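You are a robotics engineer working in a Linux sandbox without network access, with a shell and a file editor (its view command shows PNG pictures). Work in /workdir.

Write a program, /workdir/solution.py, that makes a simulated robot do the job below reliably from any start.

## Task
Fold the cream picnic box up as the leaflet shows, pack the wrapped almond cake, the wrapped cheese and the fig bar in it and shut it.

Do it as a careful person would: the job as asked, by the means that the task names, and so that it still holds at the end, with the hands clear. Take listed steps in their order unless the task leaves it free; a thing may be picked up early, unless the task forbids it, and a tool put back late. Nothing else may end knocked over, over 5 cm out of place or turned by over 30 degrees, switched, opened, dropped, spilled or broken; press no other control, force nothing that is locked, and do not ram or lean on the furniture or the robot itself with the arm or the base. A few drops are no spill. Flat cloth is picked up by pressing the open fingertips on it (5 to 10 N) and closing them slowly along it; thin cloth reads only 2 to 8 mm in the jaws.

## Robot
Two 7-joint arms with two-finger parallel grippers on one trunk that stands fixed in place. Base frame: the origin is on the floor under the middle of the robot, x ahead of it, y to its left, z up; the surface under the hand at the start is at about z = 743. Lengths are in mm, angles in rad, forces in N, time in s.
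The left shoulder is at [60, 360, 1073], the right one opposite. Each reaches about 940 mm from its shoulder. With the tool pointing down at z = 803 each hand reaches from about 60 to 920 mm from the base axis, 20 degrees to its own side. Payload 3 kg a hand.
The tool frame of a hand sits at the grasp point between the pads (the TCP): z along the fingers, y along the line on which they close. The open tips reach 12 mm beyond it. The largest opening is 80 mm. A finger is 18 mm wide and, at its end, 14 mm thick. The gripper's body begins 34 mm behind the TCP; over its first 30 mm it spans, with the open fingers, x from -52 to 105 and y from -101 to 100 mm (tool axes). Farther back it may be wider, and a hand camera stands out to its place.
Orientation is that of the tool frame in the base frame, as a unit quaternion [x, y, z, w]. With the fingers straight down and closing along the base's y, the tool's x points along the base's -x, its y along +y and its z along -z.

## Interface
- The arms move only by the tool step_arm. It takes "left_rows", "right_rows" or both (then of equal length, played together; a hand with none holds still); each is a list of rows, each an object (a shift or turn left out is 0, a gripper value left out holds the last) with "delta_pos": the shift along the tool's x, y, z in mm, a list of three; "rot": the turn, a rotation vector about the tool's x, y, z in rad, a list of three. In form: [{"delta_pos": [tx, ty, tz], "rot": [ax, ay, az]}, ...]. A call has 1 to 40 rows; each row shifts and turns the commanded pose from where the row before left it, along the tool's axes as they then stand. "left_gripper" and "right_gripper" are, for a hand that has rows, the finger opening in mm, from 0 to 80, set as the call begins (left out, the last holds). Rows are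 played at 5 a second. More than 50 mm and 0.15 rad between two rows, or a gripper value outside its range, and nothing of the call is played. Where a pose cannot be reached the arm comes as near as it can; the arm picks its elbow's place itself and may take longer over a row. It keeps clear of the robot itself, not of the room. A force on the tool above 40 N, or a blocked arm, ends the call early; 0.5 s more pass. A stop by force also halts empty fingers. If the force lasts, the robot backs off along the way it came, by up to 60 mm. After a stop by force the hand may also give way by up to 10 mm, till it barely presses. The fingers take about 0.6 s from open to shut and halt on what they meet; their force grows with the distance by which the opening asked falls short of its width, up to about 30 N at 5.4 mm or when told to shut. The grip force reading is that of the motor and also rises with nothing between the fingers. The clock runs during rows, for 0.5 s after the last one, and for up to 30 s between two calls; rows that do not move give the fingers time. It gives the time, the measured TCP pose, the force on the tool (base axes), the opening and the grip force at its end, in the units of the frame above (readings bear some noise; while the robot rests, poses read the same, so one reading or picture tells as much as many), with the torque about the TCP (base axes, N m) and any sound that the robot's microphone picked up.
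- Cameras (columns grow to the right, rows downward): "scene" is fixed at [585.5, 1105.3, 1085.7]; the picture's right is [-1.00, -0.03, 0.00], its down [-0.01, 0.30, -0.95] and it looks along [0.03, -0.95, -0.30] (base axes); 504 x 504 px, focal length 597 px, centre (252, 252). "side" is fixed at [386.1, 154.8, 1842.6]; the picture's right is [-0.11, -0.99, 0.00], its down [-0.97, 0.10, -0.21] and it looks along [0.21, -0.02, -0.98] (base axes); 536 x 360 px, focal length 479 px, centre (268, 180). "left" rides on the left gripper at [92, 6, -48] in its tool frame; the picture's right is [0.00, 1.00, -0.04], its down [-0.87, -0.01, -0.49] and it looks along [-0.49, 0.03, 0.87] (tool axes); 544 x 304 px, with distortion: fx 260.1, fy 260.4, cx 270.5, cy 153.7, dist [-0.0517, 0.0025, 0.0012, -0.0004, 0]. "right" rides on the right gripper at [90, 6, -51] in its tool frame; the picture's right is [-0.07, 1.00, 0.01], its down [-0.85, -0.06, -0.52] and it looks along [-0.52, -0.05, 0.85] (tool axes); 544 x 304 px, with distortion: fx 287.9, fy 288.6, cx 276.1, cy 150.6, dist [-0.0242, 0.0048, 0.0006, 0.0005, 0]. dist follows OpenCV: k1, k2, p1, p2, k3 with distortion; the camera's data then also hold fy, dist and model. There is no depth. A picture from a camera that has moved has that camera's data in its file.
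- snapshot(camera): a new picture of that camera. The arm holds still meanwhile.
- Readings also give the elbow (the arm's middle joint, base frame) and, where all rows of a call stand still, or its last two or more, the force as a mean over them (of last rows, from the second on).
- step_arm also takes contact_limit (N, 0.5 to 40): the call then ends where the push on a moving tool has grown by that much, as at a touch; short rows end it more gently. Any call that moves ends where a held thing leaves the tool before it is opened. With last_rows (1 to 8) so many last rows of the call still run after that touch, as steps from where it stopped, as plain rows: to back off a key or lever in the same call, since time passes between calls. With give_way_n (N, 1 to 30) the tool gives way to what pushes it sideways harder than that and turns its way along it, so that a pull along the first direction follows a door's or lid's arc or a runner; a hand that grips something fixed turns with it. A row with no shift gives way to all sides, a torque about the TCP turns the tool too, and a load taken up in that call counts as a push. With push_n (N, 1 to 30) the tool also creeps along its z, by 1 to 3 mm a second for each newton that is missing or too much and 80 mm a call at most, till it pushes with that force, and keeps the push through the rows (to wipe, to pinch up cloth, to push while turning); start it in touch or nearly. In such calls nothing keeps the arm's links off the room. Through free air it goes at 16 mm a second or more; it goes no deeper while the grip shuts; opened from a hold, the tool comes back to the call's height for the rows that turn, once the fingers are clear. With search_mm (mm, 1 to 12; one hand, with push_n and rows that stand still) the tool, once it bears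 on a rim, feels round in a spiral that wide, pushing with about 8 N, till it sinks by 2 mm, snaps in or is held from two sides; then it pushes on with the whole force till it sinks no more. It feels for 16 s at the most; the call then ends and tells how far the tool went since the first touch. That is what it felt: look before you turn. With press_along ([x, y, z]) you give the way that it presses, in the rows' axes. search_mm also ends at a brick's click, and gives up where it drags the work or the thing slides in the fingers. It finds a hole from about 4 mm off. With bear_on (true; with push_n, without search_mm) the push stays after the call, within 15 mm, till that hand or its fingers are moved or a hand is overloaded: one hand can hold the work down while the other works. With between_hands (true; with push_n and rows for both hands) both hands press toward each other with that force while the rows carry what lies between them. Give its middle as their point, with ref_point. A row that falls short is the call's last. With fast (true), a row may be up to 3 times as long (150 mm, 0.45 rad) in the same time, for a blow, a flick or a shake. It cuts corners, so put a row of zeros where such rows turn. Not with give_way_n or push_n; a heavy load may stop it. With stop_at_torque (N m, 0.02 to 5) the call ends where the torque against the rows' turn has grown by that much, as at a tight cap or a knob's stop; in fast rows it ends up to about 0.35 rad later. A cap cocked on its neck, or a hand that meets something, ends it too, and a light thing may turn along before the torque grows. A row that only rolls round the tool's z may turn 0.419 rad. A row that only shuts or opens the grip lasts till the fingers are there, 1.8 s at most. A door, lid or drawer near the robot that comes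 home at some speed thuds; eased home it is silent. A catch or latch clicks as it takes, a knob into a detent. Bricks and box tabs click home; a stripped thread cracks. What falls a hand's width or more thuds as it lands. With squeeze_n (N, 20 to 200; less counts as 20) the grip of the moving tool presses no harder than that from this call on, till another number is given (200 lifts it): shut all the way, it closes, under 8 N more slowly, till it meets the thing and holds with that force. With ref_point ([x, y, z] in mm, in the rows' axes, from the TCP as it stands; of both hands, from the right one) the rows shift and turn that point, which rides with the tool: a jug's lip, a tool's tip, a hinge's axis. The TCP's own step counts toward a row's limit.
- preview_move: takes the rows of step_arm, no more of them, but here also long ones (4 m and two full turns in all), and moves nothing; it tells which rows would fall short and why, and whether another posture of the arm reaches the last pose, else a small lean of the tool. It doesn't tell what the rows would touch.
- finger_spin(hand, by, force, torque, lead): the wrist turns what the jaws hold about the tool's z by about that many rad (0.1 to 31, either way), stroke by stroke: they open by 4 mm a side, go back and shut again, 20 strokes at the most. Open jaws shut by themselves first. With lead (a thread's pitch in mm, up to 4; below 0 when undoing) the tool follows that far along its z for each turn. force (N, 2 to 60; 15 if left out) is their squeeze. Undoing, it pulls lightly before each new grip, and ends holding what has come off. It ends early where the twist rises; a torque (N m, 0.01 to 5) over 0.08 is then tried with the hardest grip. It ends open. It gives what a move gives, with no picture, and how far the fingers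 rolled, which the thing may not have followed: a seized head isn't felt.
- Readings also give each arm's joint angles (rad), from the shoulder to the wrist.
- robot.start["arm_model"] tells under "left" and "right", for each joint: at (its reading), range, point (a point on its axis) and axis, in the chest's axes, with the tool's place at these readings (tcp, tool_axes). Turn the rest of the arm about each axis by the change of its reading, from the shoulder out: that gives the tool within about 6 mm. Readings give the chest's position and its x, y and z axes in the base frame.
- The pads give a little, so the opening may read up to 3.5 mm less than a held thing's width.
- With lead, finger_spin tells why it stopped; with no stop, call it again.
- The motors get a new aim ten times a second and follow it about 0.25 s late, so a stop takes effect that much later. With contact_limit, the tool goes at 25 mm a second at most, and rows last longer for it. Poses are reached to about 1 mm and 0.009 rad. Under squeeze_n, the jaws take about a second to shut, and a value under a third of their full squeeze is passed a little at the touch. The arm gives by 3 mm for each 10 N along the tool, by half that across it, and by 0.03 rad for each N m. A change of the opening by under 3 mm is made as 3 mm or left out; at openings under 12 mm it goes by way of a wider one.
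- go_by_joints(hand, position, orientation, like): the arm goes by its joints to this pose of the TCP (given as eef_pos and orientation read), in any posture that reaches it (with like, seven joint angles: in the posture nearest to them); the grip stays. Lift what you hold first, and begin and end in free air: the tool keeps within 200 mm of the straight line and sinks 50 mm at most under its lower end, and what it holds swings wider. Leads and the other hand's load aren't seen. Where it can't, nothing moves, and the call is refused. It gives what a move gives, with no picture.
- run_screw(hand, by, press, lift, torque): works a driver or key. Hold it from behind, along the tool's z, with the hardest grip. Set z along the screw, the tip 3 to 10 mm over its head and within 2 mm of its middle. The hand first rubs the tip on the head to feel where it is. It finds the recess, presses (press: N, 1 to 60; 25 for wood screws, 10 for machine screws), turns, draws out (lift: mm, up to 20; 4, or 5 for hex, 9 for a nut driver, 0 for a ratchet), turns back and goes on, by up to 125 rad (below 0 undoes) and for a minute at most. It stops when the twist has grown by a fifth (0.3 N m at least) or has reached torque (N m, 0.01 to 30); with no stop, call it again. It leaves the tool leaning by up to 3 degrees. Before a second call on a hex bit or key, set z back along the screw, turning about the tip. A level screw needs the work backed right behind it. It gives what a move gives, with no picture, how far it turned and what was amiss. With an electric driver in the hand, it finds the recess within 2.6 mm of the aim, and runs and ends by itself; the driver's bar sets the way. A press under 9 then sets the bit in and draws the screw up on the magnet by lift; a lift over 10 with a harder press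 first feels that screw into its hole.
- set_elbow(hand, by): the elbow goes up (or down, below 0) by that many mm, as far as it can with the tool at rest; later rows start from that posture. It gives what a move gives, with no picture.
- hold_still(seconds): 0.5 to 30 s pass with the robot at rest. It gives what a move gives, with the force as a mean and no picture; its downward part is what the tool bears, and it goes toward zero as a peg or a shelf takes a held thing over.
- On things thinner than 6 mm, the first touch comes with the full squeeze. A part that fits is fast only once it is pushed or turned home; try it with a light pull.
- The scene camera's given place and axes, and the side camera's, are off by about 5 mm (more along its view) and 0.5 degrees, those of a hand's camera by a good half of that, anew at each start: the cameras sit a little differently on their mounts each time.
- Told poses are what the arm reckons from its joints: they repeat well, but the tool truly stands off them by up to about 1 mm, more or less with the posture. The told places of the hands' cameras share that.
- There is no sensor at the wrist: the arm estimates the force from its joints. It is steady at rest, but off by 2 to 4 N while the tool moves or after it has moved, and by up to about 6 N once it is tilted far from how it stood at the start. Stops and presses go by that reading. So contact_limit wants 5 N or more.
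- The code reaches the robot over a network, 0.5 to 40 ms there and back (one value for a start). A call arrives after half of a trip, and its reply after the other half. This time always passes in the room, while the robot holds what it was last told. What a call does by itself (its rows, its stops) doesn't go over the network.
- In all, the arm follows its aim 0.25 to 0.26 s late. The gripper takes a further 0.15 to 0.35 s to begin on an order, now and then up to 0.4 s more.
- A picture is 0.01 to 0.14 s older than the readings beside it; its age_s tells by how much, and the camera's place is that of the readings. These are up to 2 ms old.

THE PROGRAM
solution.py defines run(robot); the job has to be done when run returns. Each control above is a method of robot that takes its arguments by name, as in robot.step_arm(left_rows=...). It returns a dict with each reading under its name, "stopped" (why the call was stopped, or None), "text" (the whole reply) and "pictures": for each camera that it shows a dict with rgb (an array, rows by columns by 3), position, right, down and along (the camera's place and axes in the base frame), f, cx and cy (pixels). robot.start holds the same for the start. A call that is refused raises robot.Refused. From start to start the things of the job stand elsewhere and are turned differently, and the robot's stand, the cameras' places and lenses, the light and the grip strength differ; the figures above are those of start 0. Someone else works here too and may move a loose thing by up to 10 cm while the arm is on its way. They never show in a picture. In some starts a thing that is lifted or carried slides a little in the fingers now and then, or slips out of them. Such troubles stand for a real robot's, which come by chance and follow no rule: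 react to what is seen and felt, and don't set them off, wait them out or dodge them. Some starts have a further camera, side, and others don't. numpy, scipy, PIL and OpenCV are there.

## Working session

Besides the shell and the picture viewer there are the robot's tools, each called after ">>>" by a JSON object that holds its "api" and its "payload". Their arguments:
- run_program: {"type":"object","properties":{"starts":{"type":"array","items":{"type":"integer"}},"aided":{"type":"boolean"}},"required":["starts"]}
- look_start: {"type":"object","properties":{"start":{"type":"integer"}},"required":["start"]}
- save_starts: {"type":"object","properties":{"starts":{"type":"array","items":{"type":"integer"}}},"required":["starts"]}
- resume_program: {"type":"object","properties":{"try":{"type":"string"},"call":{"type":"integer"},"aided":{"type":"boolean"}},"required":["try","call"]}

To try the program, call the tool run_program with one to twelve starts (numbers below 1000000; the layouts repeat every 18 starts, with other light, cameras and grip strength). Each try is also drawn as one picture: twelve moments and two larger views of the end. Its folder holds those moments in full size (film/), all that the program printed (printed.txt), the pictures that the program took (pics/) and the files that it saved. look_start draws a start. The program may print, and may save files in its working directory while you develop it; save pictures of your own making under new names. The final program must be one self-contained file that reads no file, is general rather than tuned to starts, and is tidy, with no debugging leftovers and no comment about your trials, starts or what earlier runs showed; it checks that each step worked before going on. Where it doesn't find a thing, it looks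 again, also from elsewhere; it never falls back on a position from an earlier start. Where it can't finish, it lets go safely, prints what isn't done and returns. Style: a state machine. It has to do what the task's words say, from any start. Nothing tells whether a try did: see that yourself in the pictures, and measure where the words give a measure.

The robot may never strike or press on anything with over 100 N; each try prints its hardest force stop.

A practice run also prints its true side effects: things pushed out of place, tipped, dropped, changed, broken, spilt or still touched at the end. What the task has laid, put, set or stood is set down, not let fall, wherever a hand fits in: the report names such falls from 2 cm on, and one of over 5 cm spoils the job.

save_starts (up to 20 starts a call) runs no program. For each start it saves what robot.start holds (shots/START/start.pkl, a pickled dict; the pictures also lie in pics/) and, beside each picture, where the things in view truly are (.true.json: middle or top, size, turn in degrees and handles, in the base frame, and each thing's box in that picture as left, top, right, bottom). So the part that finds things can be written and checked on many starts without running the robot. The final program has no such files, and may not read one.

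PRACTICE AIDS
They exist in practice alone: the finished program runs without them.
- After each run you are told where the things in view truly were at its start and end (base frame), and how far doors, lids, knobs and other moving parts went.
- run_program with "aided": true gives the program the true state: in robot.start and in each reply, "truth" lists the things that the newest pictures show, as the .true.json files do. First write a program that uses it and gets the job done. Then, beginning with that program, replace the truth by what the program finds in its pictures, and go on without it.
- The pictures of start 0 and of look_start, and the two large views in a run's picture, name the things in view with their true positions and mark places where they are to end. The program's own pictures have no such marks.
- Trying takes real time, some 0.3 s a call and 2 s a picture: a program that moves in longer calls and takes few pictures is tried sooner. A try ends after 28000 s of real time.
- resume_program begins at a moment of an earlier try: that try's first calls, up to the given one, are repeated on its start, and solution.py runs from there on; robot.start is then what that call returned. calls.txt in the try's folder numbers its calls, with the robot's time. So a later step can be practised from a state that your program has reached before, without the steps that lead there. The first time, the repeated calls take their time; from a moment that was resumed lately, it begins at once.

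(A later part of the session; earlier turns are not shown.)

```bash
cd /workdir && wc -l src/* && cat src/a_head.py src/d_arms.py
```

```text
  172 src/a_head.py
  203 src/b_vision.py
   49 src/c_food.py
  244 src/d_arms.py
  671 src/e_job.py
   76 src/z_dev.py
 1415 total
"""Fold the cream picnic box, pack the three foods into it and shut it.

Lengths are in mm, angles in degrees, forces in N. The box frame has its origin on the table under the
middle of the floor panel, y toward the lid and z up. The job is the state machine in class Job.
"""
import re
from collections import Counter, namedtuple

import cv2
import numpy as np
from scipy.ndimage import gaussian_filter1d, map_coordinates
from scipy.optimize import least_squares
from scipy.spatial.transform import Rotation

LEFT, RIGHT, SCENE = "left", "right", "scene"
HANDS = (LEFT, RIGHT)
X, Y, Z = UPRIGHT = np.eye(3)
DOWN = np.diag([-1.0, 1.0, -1.0])
TIP = (0, 0, 12)        # the middle of the fingertips, in tool axes
FINGER_HALF = 8.6       # half a fingertip's width
SHOULDER = {LEFT: np.array([60.0, 360.0]), RIGHT: np.array([60.0, -360.0])}
NOMINAL_TABLE = 743.0
DIMENSIONS = ("length", "width", "height")


class Setback(Exception):
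    """A move was stopped, or a check found that a step has not worked."""


def require(condition, complaint):
    if not condition:
        raise Setback(complaint)


# ---------------------------------------------------------------- geometry

def sind(angle):
    return np.sin(np.radians(angle))


def cosd(angle):
    return np.cos(np.radians(angle))


def rot(axis, angle):
    return cv2.Rodrigues(np.asarray(axis, float) * np.radians(angle))[0]


def rotvec(turn):
    return Rotation.from_matrix(turn).as_rotvec()


def wrap(angle, middle=0.0, period=360.0):
    return (angle - middle + period / 2) % period + middle - period / 2


def sweep(first, last, step):
    """Even steps from first to last, none longer than step."""
    return np.linspace(first, last, int(np.ceil(abs(last - first) / step)) + 1)


class Frame:
    """An origin, a turn about the vertical, and a pitch about the frame's own x."""

    def __init__(self, origin, yaw, pitch=0.0):
        self.origin, self.yaw, self.pitch = np.array(origin, float), float(yaw), float(pitch)
        self.axes = rot(Z, yaw) @ rot(X, pitch)

    def world(self, points):
        return self.origin + np.asarray(points, float) @ self.axes.T

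    def local(self, points):
        return (np.asarray(points, float) - self.origin) @ self.axes

    def pose(self, point, turn=UPRIGHT, tool_point=TIP):
        """The TCP pose that puts tool_point at point, with the downward hand turned by turn."""
        axes = self.axes @ turn @ DOWN
        return self.world(point) - axes @ np.asarray(tool_point, float), axes

    def at(self, point):
        """This frame with its origin moved to one of its points."""
        return Frame(self.world(point), self.yaw, self.pitch)

    def swung(self, pivot, yaw=0, pitch=0):
        """This frame, turned about one of its points."""
        return Frame(self.world(pivot), self.yaw + yaw, self.pitch + pitch).at(np.negative(pivot))

    def toward(self, place, share=1.0):
        """This frame, moved by that share of the way to place = (x, y, yaw)."""
        goal = np.array([place[0], place[1], self.origin[2]])
        return Frame(self.origin + share * (goal - self.origin), self.yaw + share * (place[2] - self.yaw))

    def near(self, place):
        return np.linalg.norm(self.origin[:2] - place[:2]) < 25 and abs(self.yaw - place[2]) < 6


# ---------------------------------------------------------------- the box

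CARD = 3.0                                  # thickness; the creases lie half way up
SIDE_X, SIDE_DEPTH, EAR_Y = 96.5, 51.5, 98.0
WING_X, WING_DEPTH = 91.5, 43.7
FRONT_Y, TOP_Y, INNER_Y = -101.6, -152.5, -159.3
BACK_Y, LID_Y, FLAP_Y = 101.5, 152.4, 345.5
RIM_Y = -98.2                               # the middle of the doubled front wall


def cut_pattern():
    """The flat blank: {panel: (parent, point on its crease, direction away from the crease, outline)}."""
    def strip(half0, y0, half1, y1):
        return [(-half0, y0), (half0, y0), (half1, y1), (-half1, y1)]

    panels = {
        "floor": (None, None, None, strip(SIDE_X, FRONT_Y, SIDE_X, BACK_Y)),
        "front": ("floor", (0, FRONT_Y), -Y, strip(99, FRONT_Y, 99, TOP_Y)),
        "top": ("front", (0, TOP_Y), -Y, strip(95, TOP_Y, 95, INNER_Y)),
        "inner": ("top", (0, INNER_Y), -Y, strip(95, INNER_Y, 91.5, -210)),
        "back": ("floor", (0, BACK_Y), Y, strip(97, BACK_Y, 97, LID_Y)),
        "lid": ("back", (0, LID_Y), Y, strip(WING_X, LID_Y, WING_X, FLAP_Y)),
        "flap": ("lid", (0, FLAP_Y), Y, strip(88, FLAP_Y, 76, 388)),
    }
    wing = [(157, 0), (158, 9), (163, 18), (173, 28), (187, 37), (203, 45), (320, 45), (337, 0)]
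    for side, s in (("near", -1), ("far", 1)):
        x0, x1 = s * SIDE_X, s * (SIDE_X + SIDE_DEPTH)
        panels[side + " side"] = ("floor", (x0, 0), s * X, [(x0, -EAR_Y), (x1, -EAR_Y), (x1, EAR_Y), (x0, EAR_Y)])
        panels[side + " wing"] = ("lid", (s * WING_X, 0), s * X, [(s * (WING_X + r), y) for y, r in wing])
        for end, e, tip in (("front", -1, 160), ("back", 1, 155)):
            ear = [(100, EAR_Y), (146, EAR_Y), (146, tip - 20), (136, tip), (100, tip)]
            panels[f"{side} {end} ear"] = (side + " side", (0, e * EAR_Y), e * Y, [(s * x, e * y) for x, y in ear])
    return panels


PANELS = cut_pattern()


def folded(panel, points, folds):
    """Where points of a panel of the flat blank lie in the box frame, for these crease angles."""
    points = np.asarray(points, float)
    while PANELS[panel][0]:
        parent, crease, outward, _ = PANELS[panel]
        if folds.get(panel):
            pivot = np.array([*crease, CARD / 2])
            points = pivot + (points - pivot) @ rot((outward[1], -outward[0], 0), folds[panel]).T
        panel = parent
    return points


def carried_by(panel):
    """A panel and all those that hang on it."""
    return [panel] + [name for child, (parent, *_) in PANELS.items() if parent == panel for name in carried_by(child)]


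def stretched(_, points, sizes):
    """Points of a food of the usual size, moved for one that is so many percent longer, wider and higher."""
    return np.asarray(points, float) * [1 + sizes.get(name, 0) / 100 for name in DIMENSIONS]


def along_outline(outline, spacing):
    """Points along a polygon, and the direction of the edge at each."""
    points, directions = [], []
    corners = np.asarray(outline, float)
    for a, b in zip(corners, np.roll(corners, -1, 0)):
        length = np.linalg.norm(b - a)
        count = max(1, int(length / spacing))
        points += [a + (b - a) * (i + 0.5) / count for i in range(count)]
        directions += [(b - a) / length] * count
    return np.array(points), np.array(directions)


def at_height(points, z):
    points = np.asarray(points, float)
    return np.column_stack([points, np.broadcast_to(z, len(points))])


# ---------------------------------------------------------------- the arms

class Arms:
    """The two hands, moved along lists of TCP poses (position, axes)."""
    MIDDLE_YAW = {LEFT: -65, RIGHT: 105}        # each wrist turns half a circle either way from here

    def __init__(self, robot):
        self.robot, self.reading, self.clicks = robot, dict(robot.start), 0
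        self.home = {hand: self.pose(hand) for hand in HANDS}
        self.home_joints = {hand: self.joints(hand) for hand in HANDS}
        self.aim = dict(self.home)
        self.pinching = set()

    def call(self, control, **arguments):
        try:
            reply = getattr(self.robot, control)(**arguments)
        except self.robot.Refused as refusal:
            raise Setback(f"the robot refused: {refusal}")
        self.reading.update(reply)
        self.clicks += sum(line.count("click") for line in re.findall("heard:.*", reply["text"]))
        return reply

    def pose(self, hand):
        axes = Rotation.from_quat(self.reading[hand + "_orientation"]).as_matrix()
        return np.array(self.reading[hand + "_eef_pos"], float), axes

    def point(self, hand, tool_point=TIP):
        position, axes = self.pose(hand)
        return position + axes @ tool_point

    def joints(self, hand):
        return [float(angle) for angle in self.reading[hand + "_joint angles"]]

    def gap(self, hand):
        return self.reading[hand + "_finger_gap"]

    def grip_force(self, hand):
        return self.reading[hand + "_gripper_force"]

    def shifted(self, hand, shift):
        position, axes = self.aim[hand]
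        return position + shift, axes

    def coordinates(self, hand, pose):
        """A pose as position, lean and yaw: blended in these, the wrist never winds past its stops."""
        turn = pose[1] @ DOWN
        quaternion = Rotation.from_matrix(turn).as_quat()
        yaw = wrap(2 * np.degrees(np.arctan2(*quaternion[2:])), self.MIDDLE_YAW[hand])
        return np.array([*pose[0], *np.degrees(rotvec(turn @ rot(Z, -yaw))[:2]), yaw])

    def plan(self, paths, step, turn):
        """The hands' poses row by row, at most step and turn apart."""
        rows, here = [], np.array([self.coordinates(hand, self.aim[hand]) for hand in paths])
        for index in range(max(map(len, paths.values()))):
            there = np.array([self.coordinates(hand, path[min(index, len(path) - 1)]) for hand, path in paths.items()])
            change = there - here
            length = max(*np.linalg.norm(change[:, :3], axis=1) / step,
                         *(np.linalg.norm(change[:, 3:5], axis=1) + abs(change[:, 5])) / turn)
            for row in np.linspace(here, there, int(length) + 2)[1:]:
                rows.append({hand: (c[:3], rot((*c[3:5], 0), 1) @ rot(Z, c[5]) @ DOWN) for hand, c in zip(paths, row)})
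            here = there
        return rows

    def move(self, paths, step=40, turn=8, gap=None, free=False):
        """Play {hand: poses}. A stop is a setback, and so is a pose out of reach or card that slips from a pinch.

        A free move ends clear of everything: it may fall short, and the aim, which drifts, is reckoned anew there."""
        rows, jaws = self.plan(paths, step, turn), {}
        if gap is not None:
            jaws = {hand + "_gripper": float(np.clip(gap, 0, 80)) for hand in paths}
            self.pinching -= set(paths)
        while rows:
            batch = {hand + "_rows": [self.row_to(hand, row[hand]) for row in rows[:40]] for hand in paths}
            reply = self.call("step_arm", **batch, **jaws)
            stopped = reply.get("stopped")
            short = re.search(r"out of reach.*?row (\d+).*?short by ([\d.]+) mm and ([\d.]+) rad", reply["text"])
            played = 40
            if stopped or short:
                self.aim.update({hand: self.pose(hand) for hand in (HANDS if stopped else paths)})
            if stopped:
                require("held thing left" in stopped, stopped)
                played = int(re.search(r"row (\d+)|$", stopped)[1] or 40)
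            elif short:
                require(free or (float(short[2]) <= 8 and float(short[3]) <= 0.06), short[0])
                played = int(short[1])
            require(all(map(self.holds_card, self.pinching)), "the card has slipped out of the fingers")
            rows = rows[max(played, 1):]
        if free:
            self.aim.update({hand: (self.pose(hand)[0], self.aim[hand][1]) for hand in paths})

    def row_to(self, hand, pose):
        position, axes = self.aim[hand]
        self.aim[hand] = pose
        return {"delta_pos": ((pose[0] - position) @ axes).tolist(), "rot": rotvec(axes.T @ pose[1]).tolist()}

    def go(self, hand, *poses, **options):
        self.move({hand: poses}, **options)

    def grip(self, hand, gap):
        self.go(hand, self.aim[hand], gap=gap)

    def holds_card(self, hand):
        return 1 < self.gap(hand) < 14

    def pinch(self, hand):
        self.grip(hand, 0)
        require(self.holds_card(hand), f"the {hand} hand has missed the card")
        self.pinching.add(hand)

    def unwind(self, hand):
        """Bring a shoulder that has swung round back to its usual posture."""
        if abs(self.joints(hand)[0]) > 1.5:
            self.call("go_by_joints", hand=hand, position=self.pose(hand)[0].tolist(), like=self.home_joints[hand],
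                      orientation=Rotation.from_matrix(self.aim[hand][1]).as_quat().tolist())
            self.aim[hand] = self.pose(hand)

    def withdraw(self, hand, back, up=0):
        """Draw the hand back along its fingers, then raise it."""
        away = -back * self.aim[hand][1][:, 2]
        self.go(hand, self.shifted(hand, away), self.shifted(hand, away + up * Z), step=20, free=True)

    def touch_down(self, *hands):
        """Lower these hands in small steps until each stays behind its aim, resting on what is under it."""
        def lag(hand):
            return self.pose(hand)[0][2] - self.aim[hand][0][2]

        free_lag = {hand: lag(hand) for hand in hands}
        for _ in range(12):
            self.move({hand: [self.shifted(hand, -1.5 * Z)] for hand in hands})
            hands = [hand for hand in hands if lag(hand) - free_lag[hand] < 2]
            if not hands:
                return
        raise Setback("the table is not where it seemed")

    def wait(self, seconds):
        self.call("hold_still", seconds=seconds)


Stance = namedtuple("Stance", "x z lean up push bear finger swivel roll", defaults=(0,) * 7)
# Two opposite panels, the left hand's first: their crease and depth, the moment that folds them (N mm), how far the
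# arms give across them (mm/N), the angle to push them to, and the angle that they must keep after springing back.
Pair = namedtuple("Pair", "panels crease depth moment give top enough")
SIDES = Pair(("far side", "near side"), SIDE_X, SIDE_DEPTH, 270, 0.527, 131, 68)
WINGS = Pair(("far wing", "near wing"), WING_X, WING_DEPTH, 220, 0.38, 150, 82)


class Squeeze:
    """Both open hands, mirrored, with the flanks of their fingers on the outer edges of two opposite panels.

    A stance places the contact at (x, z), up above the fingertips, on the finger at that y (0: on both). The hand
    leans outward, swivels about the vertical and rolls about x. It pushes inward and bears down with the given
    forces by aiming past the contact as far as the arm gives. A dict gives each hand a stance of its own."""
    SIGN = {LEFT: 1, RIGHT: -1}

    def __init__(self, arms, frame, pair, table_level):
        self.arms, self.frame, self.pair, self.table_level = arms, frame, pair, table_level
        self.give = np.array([[pair.give, 0, 0.12], [0, 0, 0], [0.13, 0, 0.45]])
        self.edge = pair.crease + pair.depth - 0.5
        self.rest = {}

    def pose(self, hand, stance, frame=None):
        s, stance = self.SIGN[hand], stance[hand] if isinstance(stance, dict) else stance
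        point = (s * stance.x, stance.finger, stance.z + self.table_level[hand])
        turn = rot(Z, s * stance.swivel) @ rot(Y, s * stance.lean) @ rot(X, stance.roll)
        contact = (s * FINGER_HALF, stance.finger, TIP[2] - stance.up)
        return (frame or self.frame).pose(point - self.give @ (s * stance.push, 0, stance.bear), turn, contact)

    def go(self, *stances, **options):
        self.arms.move({hand: [self.pose(hand, stance) for stance in stances] for hand in HANDS}, **options)

    def carry(self, stance, frames):
        self.arms.move({hand: [self.pose(hand, stance, f) for f in frames] for hand in HANDS}, step=10, turn=2.5)
        self.frame = frames[-1]

    def contact(self, hand, up=0):
        return self.frame.local(self.arms.point(hand, (self.SIGN[hand] * FINGER_HALF, 0, TIP[2] - up)))

    def check_hold(self, stance):
        """With nothing between them, the hands close in to their aims."""
        span = self.contact(LEFT, stance.up)[0] - self.contact(RIGHT, stance.up)[0]
        require(span > 2 * stance.x - 1.2 * self.pair.give * stance.push, "the card has slipped from between the hands")

    def outside(self, angle, reach):
        """(x, z) on the outer face of a panel folded by angle, that far from its crease."""
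        return (self.pair.crease + reach * cosd(angle) + CARD / 2 * sind(angle),
                CARD / 2 + reach * sind(angle) - CARD / 2 * cosd(angle))

    def buckling(self, angle, lean, moment, most):
        """The stance that pushes a panel's edge toward its crease hard enough to bend it."""
        x, z = self.outside(angle, self.pair.depth)
        return Stance(x, z, min(lean, 0), 12, min(most, moment / (z - CARD / 2) + 5 * cosd(angle)), 5 * sind(angle))

    def ease(self, first, last):
        """Let the new creases set, then follow the panels as they spring back; gives the last stance."""
        stances = [Stance(*self.outside(angle, self.pair.depth), 0, 12, 2) for angle in sweep(first, last, 3)]
        self.arms.wait(3)
        self.go(*stances)
        return stances[-1]

    def pushing(self, angle, share=1.0, clear=(0, 0)):
        """The stances that push creased panels on: by their edges, and past upright with the tips on their faces.

        The edges lie high on the fingers, so a panel that runs ahead waits at upright for the other. From there on the
        tips also press toward the creases, so that the table keeps the box from sliding. A panel that is folded far
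        enough is only backed up at its foot. With clear, the hands stand that far outward and upward."""
        _, crease, depth, moment, _, _, enough = self.pair
        stances = {}
        for hand, rest in self.rest.items():
            fold = max(angle, rest + 10)
            load = share * min(1, (fold - rest) / 25)
            up = min(depth - 21, self.outside(rest, depth)[1] - 4)
            if rest >= enough:
                stance = Stance(crease + CARD / 2, max(5, depth - 41))
            elif fold < 90:
                push = (moment / depth + 2 * cosd(fold)) / sind(fold)
                stance = Stance(*self.outside(fold, depth), 0, up, load * push, load * 2)
            else:
                across, along = load * moment / (depth - up), load * np.interp(fold, (90, 100), (2, 6))
                stance = Stance(*self.outside(fold, depth - up), np.clip(0.8 * (fold - 93), 0, 20), 0,
                                across * sind(fold) + along * cosd(fold), along * sind(fold) - across * cosd(fold))
            stances[hand] = stance._replace(x=stance.x + clear[0], z=stance.z + clear[1])
        return stances

    def hover(self, folds):
        """Bring the hands over the table beside the two creased panels."""
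        self.rest = {hand: folds[panel] for hand, panel in zip(HANDS, self.pair.panels)}
        for hand in (RIGHT, LEFT):
            stances = [self.pushing(0, clear=(26, height)) for height in (130, 60)]
            self.arms.go(hand, *[self.pose(hand, stance) for stance in stances], gap=70, free=True)

    def nip(self, frames):
        """Take the panels lightly between the hands, and carry them along these frames."""
        self.go(self.pushing(0, clear=(26, -4)), step=10, free=True)
        self.go(self.pushing(0, clear=(6, -4)), self.pushing(0), step=3)
        self.carry(self.pushing(0), frames)

    def overfold(self, end):
        """Push the panels over, let the creases set, and ease back to end."""
        top = self.pair.top
        self.go(*[self.pushing(a) for a in (*sweep(min(self.rest.values()) + 10, 89, 3), 90, 90, 90, 90)])
        self.go(*[self.pushing(a) for a in sweep(92, top, 3)])
        self.arms.wait(4)
        self.go(*[self.pushing(a, max(0, 1 - (top - a) / 35)) for a in sweep(top, end, 8)])
```

```bash
cd /workdir && cat src/e_job.py
```

```text
# ---------------------------------------------------------------- the job

TRAY_PLACE = (500, 305, 3)      # (x, y, yaw) at which both arms reach all round the tray
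LID_PLACE = (575, 150, 32)      # the same for the lid
SLOTS = {FIG_BAR: (0, -44, 0), CAKE: (-34, 32, 90), CHEESE: (38, 32, 90)}      # (x, y, yaw) in the tray
BACK_EARS = {"far back ear": 170, "near back ear": 157}         # the angles to push them to
FRONT_EARS = {"near front ear": 125, "far front ear": 125}
RIM_TURN = rot(Z, 180)          # the right hand across the front wall, its camera away from the robot
WING_MIDDLE = 254


class Job:
    """The state machine. Each state is a method that names the next one.

    The find and check states look at how far the job has come and choose the step that is due. The others do that
    step and hand back to them. After a setback the hands let go, and the box is looked for again."""

    def __init__(self, robot):
        self.arms = Arms(robot)
        self.mounts = {camera: np.zeros(6) for camera in (*HANDS, SCENE)}
        self.lens = {}
        for hand in HANDS:
            picture, (position, axes) = robot.start["pictures"][hand], self.arms.pose(hand)
            self.lens[hand] = (picture["position"] - position) @ axes, picture["along"] @ axes
        self.table_level = {hand: 0.0 for hand in HANDS}
        self.box, self.folds, self.blank_views, self.casts = Frame((570, 190, NOMINAL_TABLE), 0), {}, [], {}
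        self.locked = self.folded_up = self.carrying = False
        self.food, self.food_views, self.packed = None, [], []
        self.state = "find_blank"

    def run(self):
        visits = Counter()
        while self.state != "done":
            step = self.state, len(self.packed)
            visits[step] += 1
            if visits[step] > (12 if self.state.startswith(("find", "check", "recover")) else 4):
                self.state = "give_up"
            try:
                self.state = getattr(self, self.state)()
            except Setback as setback:
                print(f"{self.state}: {setback}")
                self.state = "recover"

    # ---- setbacks

    def let_go(self):
        """Put back what is carried, and draw both hands clear; one that steadies the box goes last."""
        if self.carrying:
            self.carrying = False
            self.arms.go(RIGHT, self.arms.shifted(RIGHT, 70 * Z), self.food_grip(75), step=20, free=True)
            self.set_down(self.food_grip(8))
        for hand in sorted(HANDS, key=lambda hand: hand in self.arms.pinching):
            if self.arms.gap(hand) < 14:
                self.arms.grip(hand, 30)
            height = self.arms.point(hand)[2] - self.box.origin[2]
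            if height < 170:
                self.arms.withdraw(hand, 40, 150 - height)
        for hand in (RIGHT, LEFT):
            self.arms.go(hand, self.arms.home[hand], free=True)

    def recover(self):
        self.let_go()
        if not self.folds:
            return "find_blank"
        self.box_has_moved()
        return "check_lid" if self.locked else "check_tray"

    def give_up(self):
        undone = [] if self.folded_up else ["folding the box"]
        undone += [f"packing the {name}" for name in SLOTS if name not in self.packed] + ["shutting the lid"]
        print("Not done:", ", ".join(undone))
        try:
            self.let_go()
        except Setback as setback:
            print(f"The hands may not be clear: {setback}")
        return "done"

    # ---- looking

    def view(self, camera):
        return View(camera, self.arms.call("snapshot", camera=camera)["pictures"][camera], self.mounts)

    def look(self, targets, distance, slant):
        """Views for {hand: (point, yaw)}: its camera looks at the point from that distance, slant off the vertical."""
        paths = {}
        for hand, (point, yaw) in targets.items():
            place, along = self.lens[hand]
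            axes = rot(Z, yaw) @ rot(Y, np.degrees(np.arccos(along[2])) - slant) @ DOWN
            paths[hand] = [(point - axes @ (place + distance * along), axes)]
        self.arms.move(paths, gap=80, free=True)
        for hand in targets:
            self.arms.unwind(hand)
        return [self.view(hand) for hand in targets]

    def survey(self, left, right, slant=43):
        """Views from all cameras; each hand looks at (a point of the box, from that yaw)."""
        targets = {hand: (self.box.world(point), yaw) for hand, (point, yaw) in zip(HANDS, (left, right))}
        return self.look(targets, 330, slant) + [self.view(SCENE)]

    def survey_tray(self):
        return self.survey(((0, 60, 0), self.box.yaw - 90), ((0, -60, 0), self.box.yaw + 90))

    def sight(self, views, loose=(), **options):
        sighting = Sighting(views, BOX, self.box, self.folds, loose, **options)
        require(sighting.agreement() > 0.45, "the box does not look as expected")
        self.box, self.folds = sighting.frame, sighting.values

    def measure(self, views, *panels):
        """Update the box's frame and the angles of these panels."""
        frame = Sighting(views, BOX, self.box, self.folds, reaches=(20, 10, 5)).frame
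        for panel in panels:
            self.folds[panel] = crease_angle(views, frame, self.folds, panel)
        self.box = frame
        self.sight(views, [panel for panel in panels if not panel.endswith("ear")], reaches=(8, 4, 3))

    def short_of(self, panels, angle):
        return [panel for panel in panels if self.folds.get(panel, 0) < angle]

    def box_has_moved(self):
        """Whether the scene camera shows the box elsewhere; if so, its frame follows."""
        scene = self.view(SCENE)
        here = Sighting([scene], BOX, self.box, self.folds, reaches=(2,))
        best = Sighting([scene], BOX, scan_for_box(scene, self.box, self.folds, 180, 40), self.folds)
        moved = best.agreement() > here.agreement() + 0.2
        if moved:
            self.box = best.frame
        return moved

    def check_box_in_place(self):
        require(not self.box_has_moved(), "the box has been moved")

    def pinch(self, hand, approach, grip, gap=40):
        self.arms.go(hand, approach, gap=gap, free=True)
        self.check_box_in_place()
        self.arms.go(hand, grip, step=15)
        self.arms.pinch(hand)

    def release(self, hand):
        self.arms.grip(hand, 40)
        self.arms.withdraw(hand, 40, 60)

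    # ---- the flat blank

    def find_blank(self):
        def candidates():
            yield self.view(SCENE)
            for y in (230, 120):
                yield from self.look({LEFT: (np.array([600, y, NOMINAL_TABLE]), -20)}, 520, 15)

        for view in candidates():
            frame = scan_for_box(view, Frame((570, 190, NOMINAL_TABLE), 0), {}, 240, 88)
            sighting = Sighting([view], BOX, frame, {}, height_doubt=10)
            if sighting.agreement() > 0.55:
                break
        else:
            raise Setback("the flat box is not to be seen")
        self.box = sighting.frame
        views = self.survey(((0, 110, 0), -90), ((0, -20, 0), 90))
        views += self.survey(((0, 200, 0), -15), ((0, -90, 0), 15), slant=30)
        self.mounts.update({camera: np.zeros(6) for camera in self.mounts})
        self.sight(views, height_doubt=10, calibrate=True, reaches=(30, 12, 6, 3))
        require(all(Sighting(part, BOX, self.box, {}, reaches=(2,)).agreement() > 0.6 for part in (views[:3], views[3:])),
                "the views of the flat box disagree")
        self.blank_views = views
        self.casts = {camera: card_cast([v for v in views if v.camera == camera], self.box) for camera in self.mounts}
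        return "crease_sides" if self.room_between_arms() > 5 else "turn_blank"

    def room_between_arms(self):
        """The angle by which the near side lies to the right of the left arm when that reaches for the far side."""
        x, y = self.box.world((SIDE_X + SIDE_DEPTH, 0, 0))[:2] - SHOULDER[LEFT]
        return self.box.yaw - np.degrees(np.arctan2(y, x))

    def turn_blank(self):
        """Push the lid's end of the blank toward the robot, so that it swings round its other end."""
        squeeze = Squeeze(self.arms, self.box.at((0, 225, 0)), WINGS, self.table_level)
        beside = Stance(squeeze.edge + 8, 5, -12)
        self.arms.go(RIGHT, self.arms.shifted(RIGHT, -120 * Y), free=True)
        self.arms.go(LEFT, *[squeeze.pose(LEFT, beside._replace(x=x, z=z)) for x, z in ((60, 120), (beside.x, 40))], gap=0)
        self.check_box_in_place()
        self.arms.go(LEFT, squeeze.pose(LEFT, beside), step=6)
        self.arms.touch_down(LEFT)
        beside = beside._replace(z=squeeze.contact(LEFT)[2] + 0.9)
        self.arms.go(LEFT, squeeze.pose(LEFT, beside._replace(z=beside.z + 1)))
        turns = sweep(0, 15 - self.room_between_arms(), 1)
        self.arms.go(LEFT, *[squeeze.pose(LEFT, beside, squeeze.frame.swung((0, -370, 0), yaw=a)) for a in turns])
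        self.arms.withdraw(LEFT, 40, 100)
        return "find_blank"

    def crease_sides(self):
        """Take the blank by its side edges, carry it to the work place, and squeeze it till both creases buckle."""
        squeeze = Squeeze(self.arms, self.box, SIDES, self.table_level)
        edge = squeeze.edge
        beside = Stance(edge + 6, 4, -2.5)
        self.arms.move({LEFT: [self.box.pose((100, 200, 200))], RIGHT: [self.box.pose((-170, -90, 60))]}, free=True)
        self.arms.go(RIGHT, squeeze.pose(RIGHT, beside._replace(z=20)), step=20)
        self.arms.go(LEFT, self.box.pose((130, 0, 140)), squeeze.pose(LEFT, beside._replace(z=20)), step=25)
        self.check_box_in_place()
        squeeze.go(beside, step=5, free=True)
        self.arms.touch_down(*HANDS)
        levels = [squeeze.contact(hand)[2] for hand in HANDS]
        self.table_level.update(zip(HANDS, levels - np.mean(levels)))
        squeeze.frame = self.box = self.box.at((0, 0, np.mean(levels)))
        squeeze.go(beside._replace(z=1.8), step=1.5, free=True)
        self.sight(self.blank_views, calibrate=True, reaches=(6, 3))
        squeeze.frame = self.box
        lifted, held = Stance(edge, 6, -2.5, push=7), Stance(edge, 20, -8, up=12, push=9)
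        squeeze.go(beside._replace(z=0.5), Stance(edge + 0.5, 0.5, -2.5), lifted._replace(z=1), lifted, step=1.5)
        # The edges walk up the fingers: the blank hangs on one finger of each hand while the other takes hold deeper.
        squeeze.go(Stance(edge, 6, -2.5, push=7, finger=42, swivel=3),
                   Stance(edge, 28, -2.5, push=7, finger=42, swivel=3, roll=15),
                   Stance(edge, 28, -2.5, push=7, finger=42, roll=15),
                   Stance(edge, 20, -2.5, up=14, push=8, finger=-42, swivel=-3, roll=15),
                   Stance(edge, 28, -2.5, up=14, push=8, finger=-42, swivel=-3, roll=-7),
                   Stance(edge, 28, -2.5, up=14, push=8, finger=-42, roll=-7),
                   held, step=4, turn=2.3)
        squeeze.check_hold(held)
        squeeze.carry(held, [self.box.toward(TRAY_PLACE, share) for share in sweep(0, 1, 0.1)])
        squeeze.check_hold(held)
        self.box, self.folds = squeeze.frame, dict.fromkeys(SIDES.panels, 36)
        squeeze.go(held._replace(z=16, push=16), squeeze.buckling(18, -8, 270, 24), step=1.5)
        squeeze.go(*[squeeze.buckling(a, (a - 44) / 3, min(330, 15 * a), 24) for a in sweep(20, 62, 3)])
        eased = squeeze.ease(60, 36)
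        squeeze.go(eased._replace(x=edge + 5), Stance(edge, 130), step=20)
        return "check_tray"

    # ---- the tray

    def check_tray(self):
        self.measure(self.survey_tray(), *SIDES.panels, *BACK_EARS)
        if len(self.short_of(SIDES.panels, 8)) == 2:
            self.folds = {}
            return "find_blank"
        if self.short_of(SIDES.panels, SIDES.enough - 5 * (not self.short_of(BACK_EARS, 45))):
            return "raise_sides"
        if not self.box.near(TRAY_PLACE):
            return "move_box"
        return "fold_back_ears" if self.short_of(BACK_EARS, 83) else "hold_tray"

    def raise_sides(self):
        squeeze = Squeeze(self.arms, self.box, SIDES, self.table_level)
        self.arms.go(LEFT, self.box.pose((100, 200, 200)), free=True)
        squeeze.hover(self.folds)
        self.check_box_in_place()
        squeeze.nip([self.box.toward(TRAY_PLACE, share) for share in sweep(0, 1, 0.34)])
        self.box = squeeze.frame
        self.folds.update(dict.fromkeys(SIDES.panels, 76))
        squeeze.overfold(66)
        squeeze.go(Stance(135, 25), Stance(140, 130), step=20)
        return "check_tray"

    def side_grip(self, sign, y, tilt, reach=27, lift=0, lean=10):
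        """The pose that pinches the far (sign 1) or the near side wall, the camera over the tray."""
        wall = rot(Y, sign * lean)
        point = (sign * SIDE_X, y, CARD / 2 + lift) + wall @ (0, 0, reach)
        return self.box.pose(point, wall @ rot(X, -tilt) @ rot(Z, -90 * sign))

    def near_grip(self, reach=27, **changes):
        return self.side_grip(-1, -60, -10, reach, **changes)

    def far_grip(self, reach=27, **changes):
        return self.side_grip(1, 60, 15, reach, **changes)

    def rim_grip(self, reach=20, lift=0):
        return self.box.pose((0, RIM_Y, reach + lift), RIM_TURN)

    def carry_box(self, frames):
        """The poses of the right hand that take the box, which it pinches, along these frames."""
        position, axes = self.arms.aim[RIGHT]
        return [(frame.world(self.box.local(position)), frame.axes @ self.box.axes.T @ axes) for frame in frames]

    def move_box(self):
        place, grip = (LID_PLACE, self.rim_grip) if self.locked else (TRAY_PLACE, self.near_grip)
        self.arms.go(LEFT, self.arms.shifted(LEFT, 100 * Y + 40 * Z), free=True)
        self.pinch(RIGHT, grip(100), grip())
        frames = [self.box.toward(place, share) for share in sweep(0, 1, 0.1)]
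        self.arms.go(RIGHT, *self.carry_box([frame.at(3 * Z) for frame in frames] + frames[-1:]), step=12, turn=2.5)
        self.box = frames[-1]
        self.release(RIGHT)
        return "check_lid" if self.locked else "check_tray"

    def fold_ear(self, hand, ear, top):
        """Sweep an ear inward past square with the shut fingers, and let its crease set."""
        side, _, (_, end, _), _ = PANELS[ear]
        sign, wall = PANELS[side][2][0], self.folds[side]

        def behind(angle, height=30):
            x = SIDE_X + 27 * cosd(wall) + 15 * cosd(angle) - 36 * sind(angle)
            y = EAR_Y + 36 * cosd(angle) + 15 * sind(angle)
            yaw = np.interp(angle, (-25, 60), (20, 90)) if sign > 0 else 90      # narrow on the leaflet's side
            return self.box.pose((sign * x, end * y, height), rot(X, -10 * end) @ rot(Z, -yaw * end))

        self.arms.go(hand, behind(-30, 90), gap=0, free=True)
        self.arms.go(hand, *[behind(a) for a in sweep(-30, top, 8)], step=20)
        self.folds[ear] = 0.575 * top
        self.arms.wait(4)
        self.arms.go(hand, *[behind(a) for a in sweep(top, 50, 18)], behind(50, 100), step=20)
< truncated lines 298-373 >
...   return self.box.pose((x, y, z), rot(Z, yaw), (0, -gap / 2 - 6.5, 12))

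        def astride(y, z, tilt):
            return self.box.pose((x, y, z), rot(X, tilt) @ RIM_TURN)

        self.arms.go(RIGHT, *[pinning(yaw) for yaw in sweep(47, 180, 7.5)])
        for gap in np.linspace(80, y + 98, 7)[1:]:
            self.arms.go(RIGHT, pinning(180, gap), gap=gap)
        self.arms.go(RIGHT, astride(y / 2 - 57.5, 32, -6), step=3)
        self.arms.go(RIGHT, astride(-94, 24, -10), gap=30)
        return "lock_front"

    def lock_front(self):
        """Pinch the rolled wall, rock the hand to drive its tabs down, and press them home with the palm."""
        x = self.box.local(self.arms.aim[RIGHT][0])[0]

        def astride(y, z, tilt):
            return self.box.pose((x, y, z), rot(X, tilt) @ RIM_TURN)

        self.arms.clicks = 0
        for _ in range(3):
            self.arms.go(RIGHT, astride(-96, 17, -12), step=3, turn=3)
            self.arms.go(RIGHT, *[astride(-99, 17, -12)] * 3, gap=0)
            self.arms.go(RIGHT, astride(-97, 18, -4), astride(-97, 19, 2), turn=1.5)
            self.arms.wait(3)
            self.arms.go(RIGHT, astride(-97, 19, 9), astride(-98, 18, 0), astride(-100, 17, -7), turn=1.2)
            self.arms.grip(RIGHT, 20)
            self.arms.go(RIGHT, astride(RIM_Y, 14, 0), astride(RIM_Y, 4, 0), step=1.5)
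            if self.arms.clicks >= 2:
                break
        require(self.arms.clicks >= 2, "the front wall's tabs have not clicked")
        self.locked = True
        self.folds.update(dict.fromkeys((*SIDES.panels, *FRONT_EARS), 89), front=90, top=81, inner=98)
        self.arms.grip(RIGHT, 40)
        self.arms.withdraw(RIGHT, 90)
        self.release(LEFT)
        self.measure(self.survey_tray())
        return "move_box"

    # ---- the lid

    def check_lid(self):
        views = self.survey(((0, 220, 60), self.box.yaw - 130), ((0, 60, 30), self.box.yaw + 70))
        swung = self.folds.get("lid", 0) > 0
        self.measure(views, "back", *["lid"] * swung, "flap", *WINGS.panels)
        if not self.box.near(LID_PLACE):
            return "move_box"
        if not self.folded_up:
            if self.folds["back"] < 15 or self.folds["flap"] < 30:
                return "fold_back"
            if len(self.short_of(WINGS.panels, 12)) == 2:
                return "crease_wings"
            if self.short_of(WINGS.panels, WINGS.enough):
                return "raise_wings"
        self.folded_up = True
        return "find_food" if len(self.packed) < len(SLOTS) else "shut_lid"

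    def fold_back(self):
        """Tip the tray so that the flap can be pinched, then fold the back wall and the flap by it."""
        def tipped(share):
            return flat.at((0, 0, 15 * np.sqrt(share))).swung((0, FRONT_Y, 0), pitch=17 * share)

        def flap_grip(back, lid, flap, reach=18, share=0):
            point = folded("flap", (0, FLAP_Y + reach, CARD / 2), {"back": back, "lid": lid, "flap": flap})
            return tipped(share).pose(point, rot(X, back + lid + flap - 90))

        flat, shares = self.box, sweep(0, 1, 0.07) ** 2
        hanging = self.folds["back"] - 2.7, -2, self.folds["flap"] * (self.folds["flap"] > 12)
        self.pinch(RIGHT, self.rim_grip(90), self.rim_grip())
        tipping = self.carry_box([tipped(s) for s in shares])
        self.arms.go(LEFT, flat.pose((0, 330, 260), rot(X, -45)), flap_grip(*hanging, 110, 1), gap=80, free=True)
        self.arms.go(RIGHT, *tipping)
        self.arms.go(LEFT, flap_grip(*hanging, 18, 1), step=15)
        self.arms.pinch(LEFT)
        self.arms.move({LEFT: [flap_grip(15 - 15 * s, 10 - 10 * s, 0, 19 - s, s) for s in shares[::-1]],
                        RIGHT: tipping[::-1]})
        self.arms.go(LEFT, *[flap_grip(a, 15, -5, 19) for a in sweep(18, 86, 4)])
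        self.folds.update(back=26, lid=-2)
        self.arms.wait(3)
        self.arms.go(LEFT, *[flap_grip(a, 10, 0) for a in sweep(85, 45, 5)],
                     *[flap_grip(45, 10, a) for a in sweep(5, 105, 5)])
        self.folds.update(flap=54)
        self.arms.wait(3)
        self.arms.go(LEFT, *[flap_grip(45, 10, a) for a in sweep(100, 55, 5)],
                     *[flap_grip(a, -2, 54) for a in sweep(51, 27, 3)])
        self.arms.grip(LEFT, 60)
        self.arms.withdraw(LEFT, 85)
        self.release(RIGHT)
        return "check_lid"

    def lid_frames(self, first, last):
        """The frames of the lid, at the middle of its wings, as it swings about the back crease."""
        level = self.box.at((0, WING_MIDDLE, 0))
        return [level.swung((0, BACK_Y - WING_MIDDLE, 0), pitch=pitch) for pitch in sweep(first, last, 2.4)]

    def crease_wings(self):
        """Press the lid flat, which tips the tray up, and squeeze it till the creases of both wings buckle."""
        frames = self.lid_frames(0, self.folds["back"] - 3)
        squeeze = Squeeze(self.arms, frames[0], WINGS, self.table_level)
        edge = squeeze.edge
        # Swivelled, the raised finger of each hand presses the lid flat while the other comes down beside the wing.
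        over = Stance(edge + 6, 18, -2.5, up=12, finger=-31, swivel=15, roll=20)
        held = Stance(edge, 16, -8, up=12, push=9, roll=2)
        for hand in HANDS:
            self.arms.go(hand, squeeze.pose(hand, over._replace(z=150, lean=0)), gap=60, free=True)
        self.check_box_in_place()
        squeeze.go(over._replace(z=80, lean=0), step=25)
        squeeze.go(over, step=6)
        squeeze.go(over._replace(x=edge, push=5), step=2)
        squeeze.go(over._replace(x=edge, push=5, swivel=0),
                   Stance(edge, 14, -2.5, up=12, push=5, finger=-43, swivel=-10, roll=20),
                   Stance(edge, 14, -2.5, up=12, push=5, finger=-43, swivel=-10, roll=6),
                   Stance(edge, 14, -2.5, up=12, push=6, finger=-43, roll=6),
                   held, step=4, turn=2.5)
        squeeze.check_hold(held)
        bent = squeeze.buckling(16, -9, 310, 22)
        squeeze.go(Stance(edge, 13, -9, up=12, push=16), bent, step=1.5)
        squeeze.go(*[bent._replace(push=push) for push in (25, 27, 27)])
        squeeze.go(*[squeeze.buckling(a, (a - 45) / 3, 310, 27) for a in (*sweep(17, 32, 1), *sweep(35, 62, 3))])
        self.folds.update(dict.fromkeys(WINGS.panels, 36))
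        eased = squeeze.ease(60, 48)
        squeeze.carry(eased, frames)
        squeeze.go(eased._replace(x=edge + 5, z=eased.z - 5), Stance(edge + 5, 130), step=15)
        return "check_lid"

    def raise_wings(self):
        frames = self.lid_frames(self.folds["back"] - 1.5, 0)
        squeeze = Squeeze(self.arms, frames[0], WINGS, self.table_level)
        self.arms.go(LEFT, frames[0].pose((150, 30, 170)), free=True)
        squeeze.hover(self.folds)
        self.check_box_in_place()
        squeeze.nip(frames)
        self.folds.update(dict.fromkeys(WINGS.panels, 88))
        squeeze.overfold(108)
        squeeze.carry(squeeze.pushing(108, 0), frames[:0:-1])
        squeeze.go(Stance(125, 25, 10), Stance(140, 130), step=15)
        return "check_lid"

    # ---- packing

    def food_name(self):
        return list(SLOTS)[len(self.packed)]

    def food_width(self):
        return stretched(self.food_name(), USUAL_SIZE[self.food_name()], self.food.values)[1]

    def sight_food(self, views, frame, sizes, **options):
        return Sighting(views, food_model(self.food_name()), frame, sizes, **options)

    def food_is_at(self, frame, view, **options):
        return self.sight_food([view], frame, self.food.values, **options).agreement() > 0.42

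    def food_grip(self, height):
        """The pose with the fingers across the food where it was found, the tips that high over its underside."""
        return Frame(self.food.frame.origin, wrap(self.food.frame.yaw, 35, 180)).pose((0, 0, height))

    def find_food(self):
        name, table, views = self.food_name(), self.box.origin[2], []
        self.arms.go(LEFT, self.box.pose((100, 330, 260)), free=True)
        for x, y, yaw in ((620, -170, 0), (600, -230, 70), (550, -380, -20), (560, 100, 60)):
            views += self.look({RIGHT: (np.array([x, y, table]), yaw)}, 420, 25)
            frame, score = spot_food(name, views, self.casts, table)
            if score > 0.75:
                break
        require(score > 0.3, f"the {name} is not to be seen")
        self.food_views = [self.look({RIGHT: (frame.origin, yaw)}, 230, 35)[0] for yaw in (-30, 30, 95)]
        frame, _ = spot_food(name, self.food_views, self.casts, table)
        self.food = self.sight_food(self.food_views, frame, {}, loose=DIMENSIONS, height_doubt=8, reaches=(16, 8, 4))
        return "pick_food" if self.food.agreement() > 0.55 else "find_food"

    def steady_grip_force(self):
        forces = []
        for _ in range(3):
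            self.arms.wait(0.5)
            forces.append(self.arms.grip_force(RIGHT))
        return np.mean(forces)

    def grip_gently(self):
        """Close in tiny steps till the jaws just press: a millimetre more would bring their full force.

        The jaws make no small moves, so they open again before each step."""
        width = self.food_width()
        step, force = (0.5, 1.8) if self.food_name() == CAKE else (0.2, 1.2)
        for gap in np.arange(width + 4.5, width - 9, -step):
            self.arms.grip(RIGHT, gap + 4.5)
            self.arms.grip(RIGHT, gap)
            if self.arms.grip_force(RIGHT) > force - 0.2 and self.steady_grip_force() > force:
                return True
        return False

    def pick_food(self):
        self.arms.go(RIGHT, self.food_grip(100), self.food_grip(50), free=True)
        close = self.view(RIGHT)
        if not self.food_is_at(self.food.frame, close):
            return self.leave_food("has been moved")
        self.food = self.sight_food(self.food_views + [close], self.food.frame, {},
                                    loose=DIMENSIONS, height_doubt=8, reaches=(12, 6, 4))
        self.arms.go(RIGHT, self.food_grip(30), gap=self.food_width() + 11, free=True)
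        if not self.food_is_at(self.food.frame, self.view(RIGHT), reaches=(6, 4)):
            return self.leave_food("has been moved")
        self.arms.go(RIGHT, self.food_grip(7), step=5)
        if not self.grip_gently():
            return self.leave_food("is not between the fingers")
        self.arms.go(RIGHT, self.food_grip(24), step=4)
        if self.steady_grip_force() < 0.6:
            return self.leave_food("has slipped")
        self.carrying = True
        return "place_food"

    def leave_food(self, reason):
        print(f"The {self.food_name()} {reason}.")
        self.carrying = False
        self.arms.grip(RIGHT, max(self.arms.gap(RIGHT), self.food_width() + 9))
        self.arms.withdraw(RIGHT, 100)
        return "find_food"

    def set_down(self, pose):
        self.arms.go(RIGHT, (pose[0] + 20 * Z, pose[1]), step=15, free=True)
        self.arms.go(RIGHT, pose, step=4)
        self.arms.grip(RIGHT, self.food_width() + 9)
        self.carrying = False
        self.arms.withdraw(RIGHT, 85)

    def place_food(self):
        x, y, yaw = SLOTS[self.food_name()]
        slot = Frame(self.box.world((x, y, CARD)), self.box.yaw + yaw)
        above = slot.pose((0, 0, 80))
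        self.arms.go(RIGHT, self.arms.shifted(RIGHT, Z * (above[0] - self.arms.aim[RIGHT][0])), above, step=20, turn=6)
        if self.box_has_moved():
            return "place_food"
        if self.steady_grip_force() < 0.6:
            return self.leave_food("has slipped")
        self.set_down(slot.pose((0, 0, 8)))
        if not self.food_is_at(slot, self.view(RIGHT), reaches=(24, 12, 6, 4)):
            return self.leave_food("is not in its place")
        self.packed.append(self.food_name())
        return "find_food" if len(self.packed) < len(SLOTS) else "check_lid"

    # ---- shutting

    def shut_lid(self):
        """Swing the lid over with the left hand, tuck the flap in with the right, and press the lid home."""
        def bends(swing, flap=0):
            back = min(90, swing - np.interp(swing, (24, 98), (-2, 8)))
            return {"back": back, "lid": swing - back, "flap": flap}

        def on_lid(swing, reach, off=0):
            return folded("lid", (0, LID_Y + reach, -off), bends(swing))

        def hooking(swing, reach=173, tilt=None):
            tilt = tilt or np.interp(swing, (24, 90, 120, 150), (58, 10, 10, 36))
            off = 20 * np.tan(np.radians(max(0, 90 - swing - tilt)))
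            return self.box.pose(on_lid(swing, reach, off), rot(X, -tilt), (0, 40, 12))

        def pressing(swing, tilt=None):
            """One finger presses on the lid; without a tilt given, the other stands behind the back wall."""
            point = on_lid(swing, 70)
            tilt = tilt or np.degrees(np.arccos((BACK_Y + 2 - point[1]) / 80))
            return self.box.pose(point, rot(X, -tilt), (0, -40, 12))

        def in_front(y, z, corner=-FINGER_HALF):
            return self.box.pose((0, y, z), rot(X, 30) @ rot(Z, 90), (corner, 0, 12))

        def tucking(swing, flap):
            reach = min(30, on_lid(swing, FLAP_Y - LID_Y, -CARD / 2)[2] - 71)
            return in_front(*folded("flap", (0, FLAP_Y + reach, 0), bends(swing, flap))[1:])

        self.arms.go(RIGHT, in_front(-150, 110), in_front(-135, 75), gap=60, free=True)
        self.arms.go(LEFT, self.box.pose((0, 400, 260), rot(X, -30)), hooking(17, 260), gap=80, free=True)
        self.check_box_in_place()
        self.arms.go(RIGHT, in_front(-120, 42), in_front(FRONT_Y - 3, 42), step=10)
        self.arms.go(LEFT, hooking(17), step=20)
        self.arms.go(LEFT, *[hooking(a) for a in sweep(20, 120, 3.5)])
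        self.folds.update(back=52, lid=45)
        self.arms.go(RIGHT, in_front(-170, 50), in_front(-190, 115), step=25)
        self.arms.go(LEFT, *[hooking(a) for a in sweep(123, 150, 3)])
        self.arms.go(LEFT, hooking(150, 95), hooking(150, 90, 27), pressing(150, 27), step=10)
        self.arms.go(LEFT, pressing(150), pressing(156), pressing(161), step=4, turn=3)
        self.arms.go(RIGHT, tucking(161, 30), step=20)
        self.arms.go(RIGHT, *[tucking(161, a) for a in sweep(36, 102, 6)])
        swings = sweep(162, 171, 1)
        self.arms.move({LEFT: [pressing(a) for a in swings], RIGHT: [tucking(a, 102) for a in swings]})
        self.arms.go(RIGHT, in_front(-110, 75), in_front(-110, 110), step=8)
        self.arms.go(LEFT, *[pressing(a) for a in sweep(172, 179, 1)])
        self.arms.go(RIGHT, in_front(-78, 95, FINGER_HALF), in_front(-78, 66, FINGER_HALF), step=10)
        self.arms.go(RIGHT, in_front(-78, 52, FINGER_HALF), step=2)
        self.arms.wait(4)
        self.arms.withdraw(LEFT, 60, 100)
        self.arms.withdraw(RIGHT, 0, 120)
        return "check_shut"

    def check_shut(self):
        self.folds.update(back=88, lid=93, flap=87)
        self.measure(self.survey_tray(), "lid", "flap", *WINGS.panels)
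        return "done"


def run(robot):
    Job(robot).run()
```

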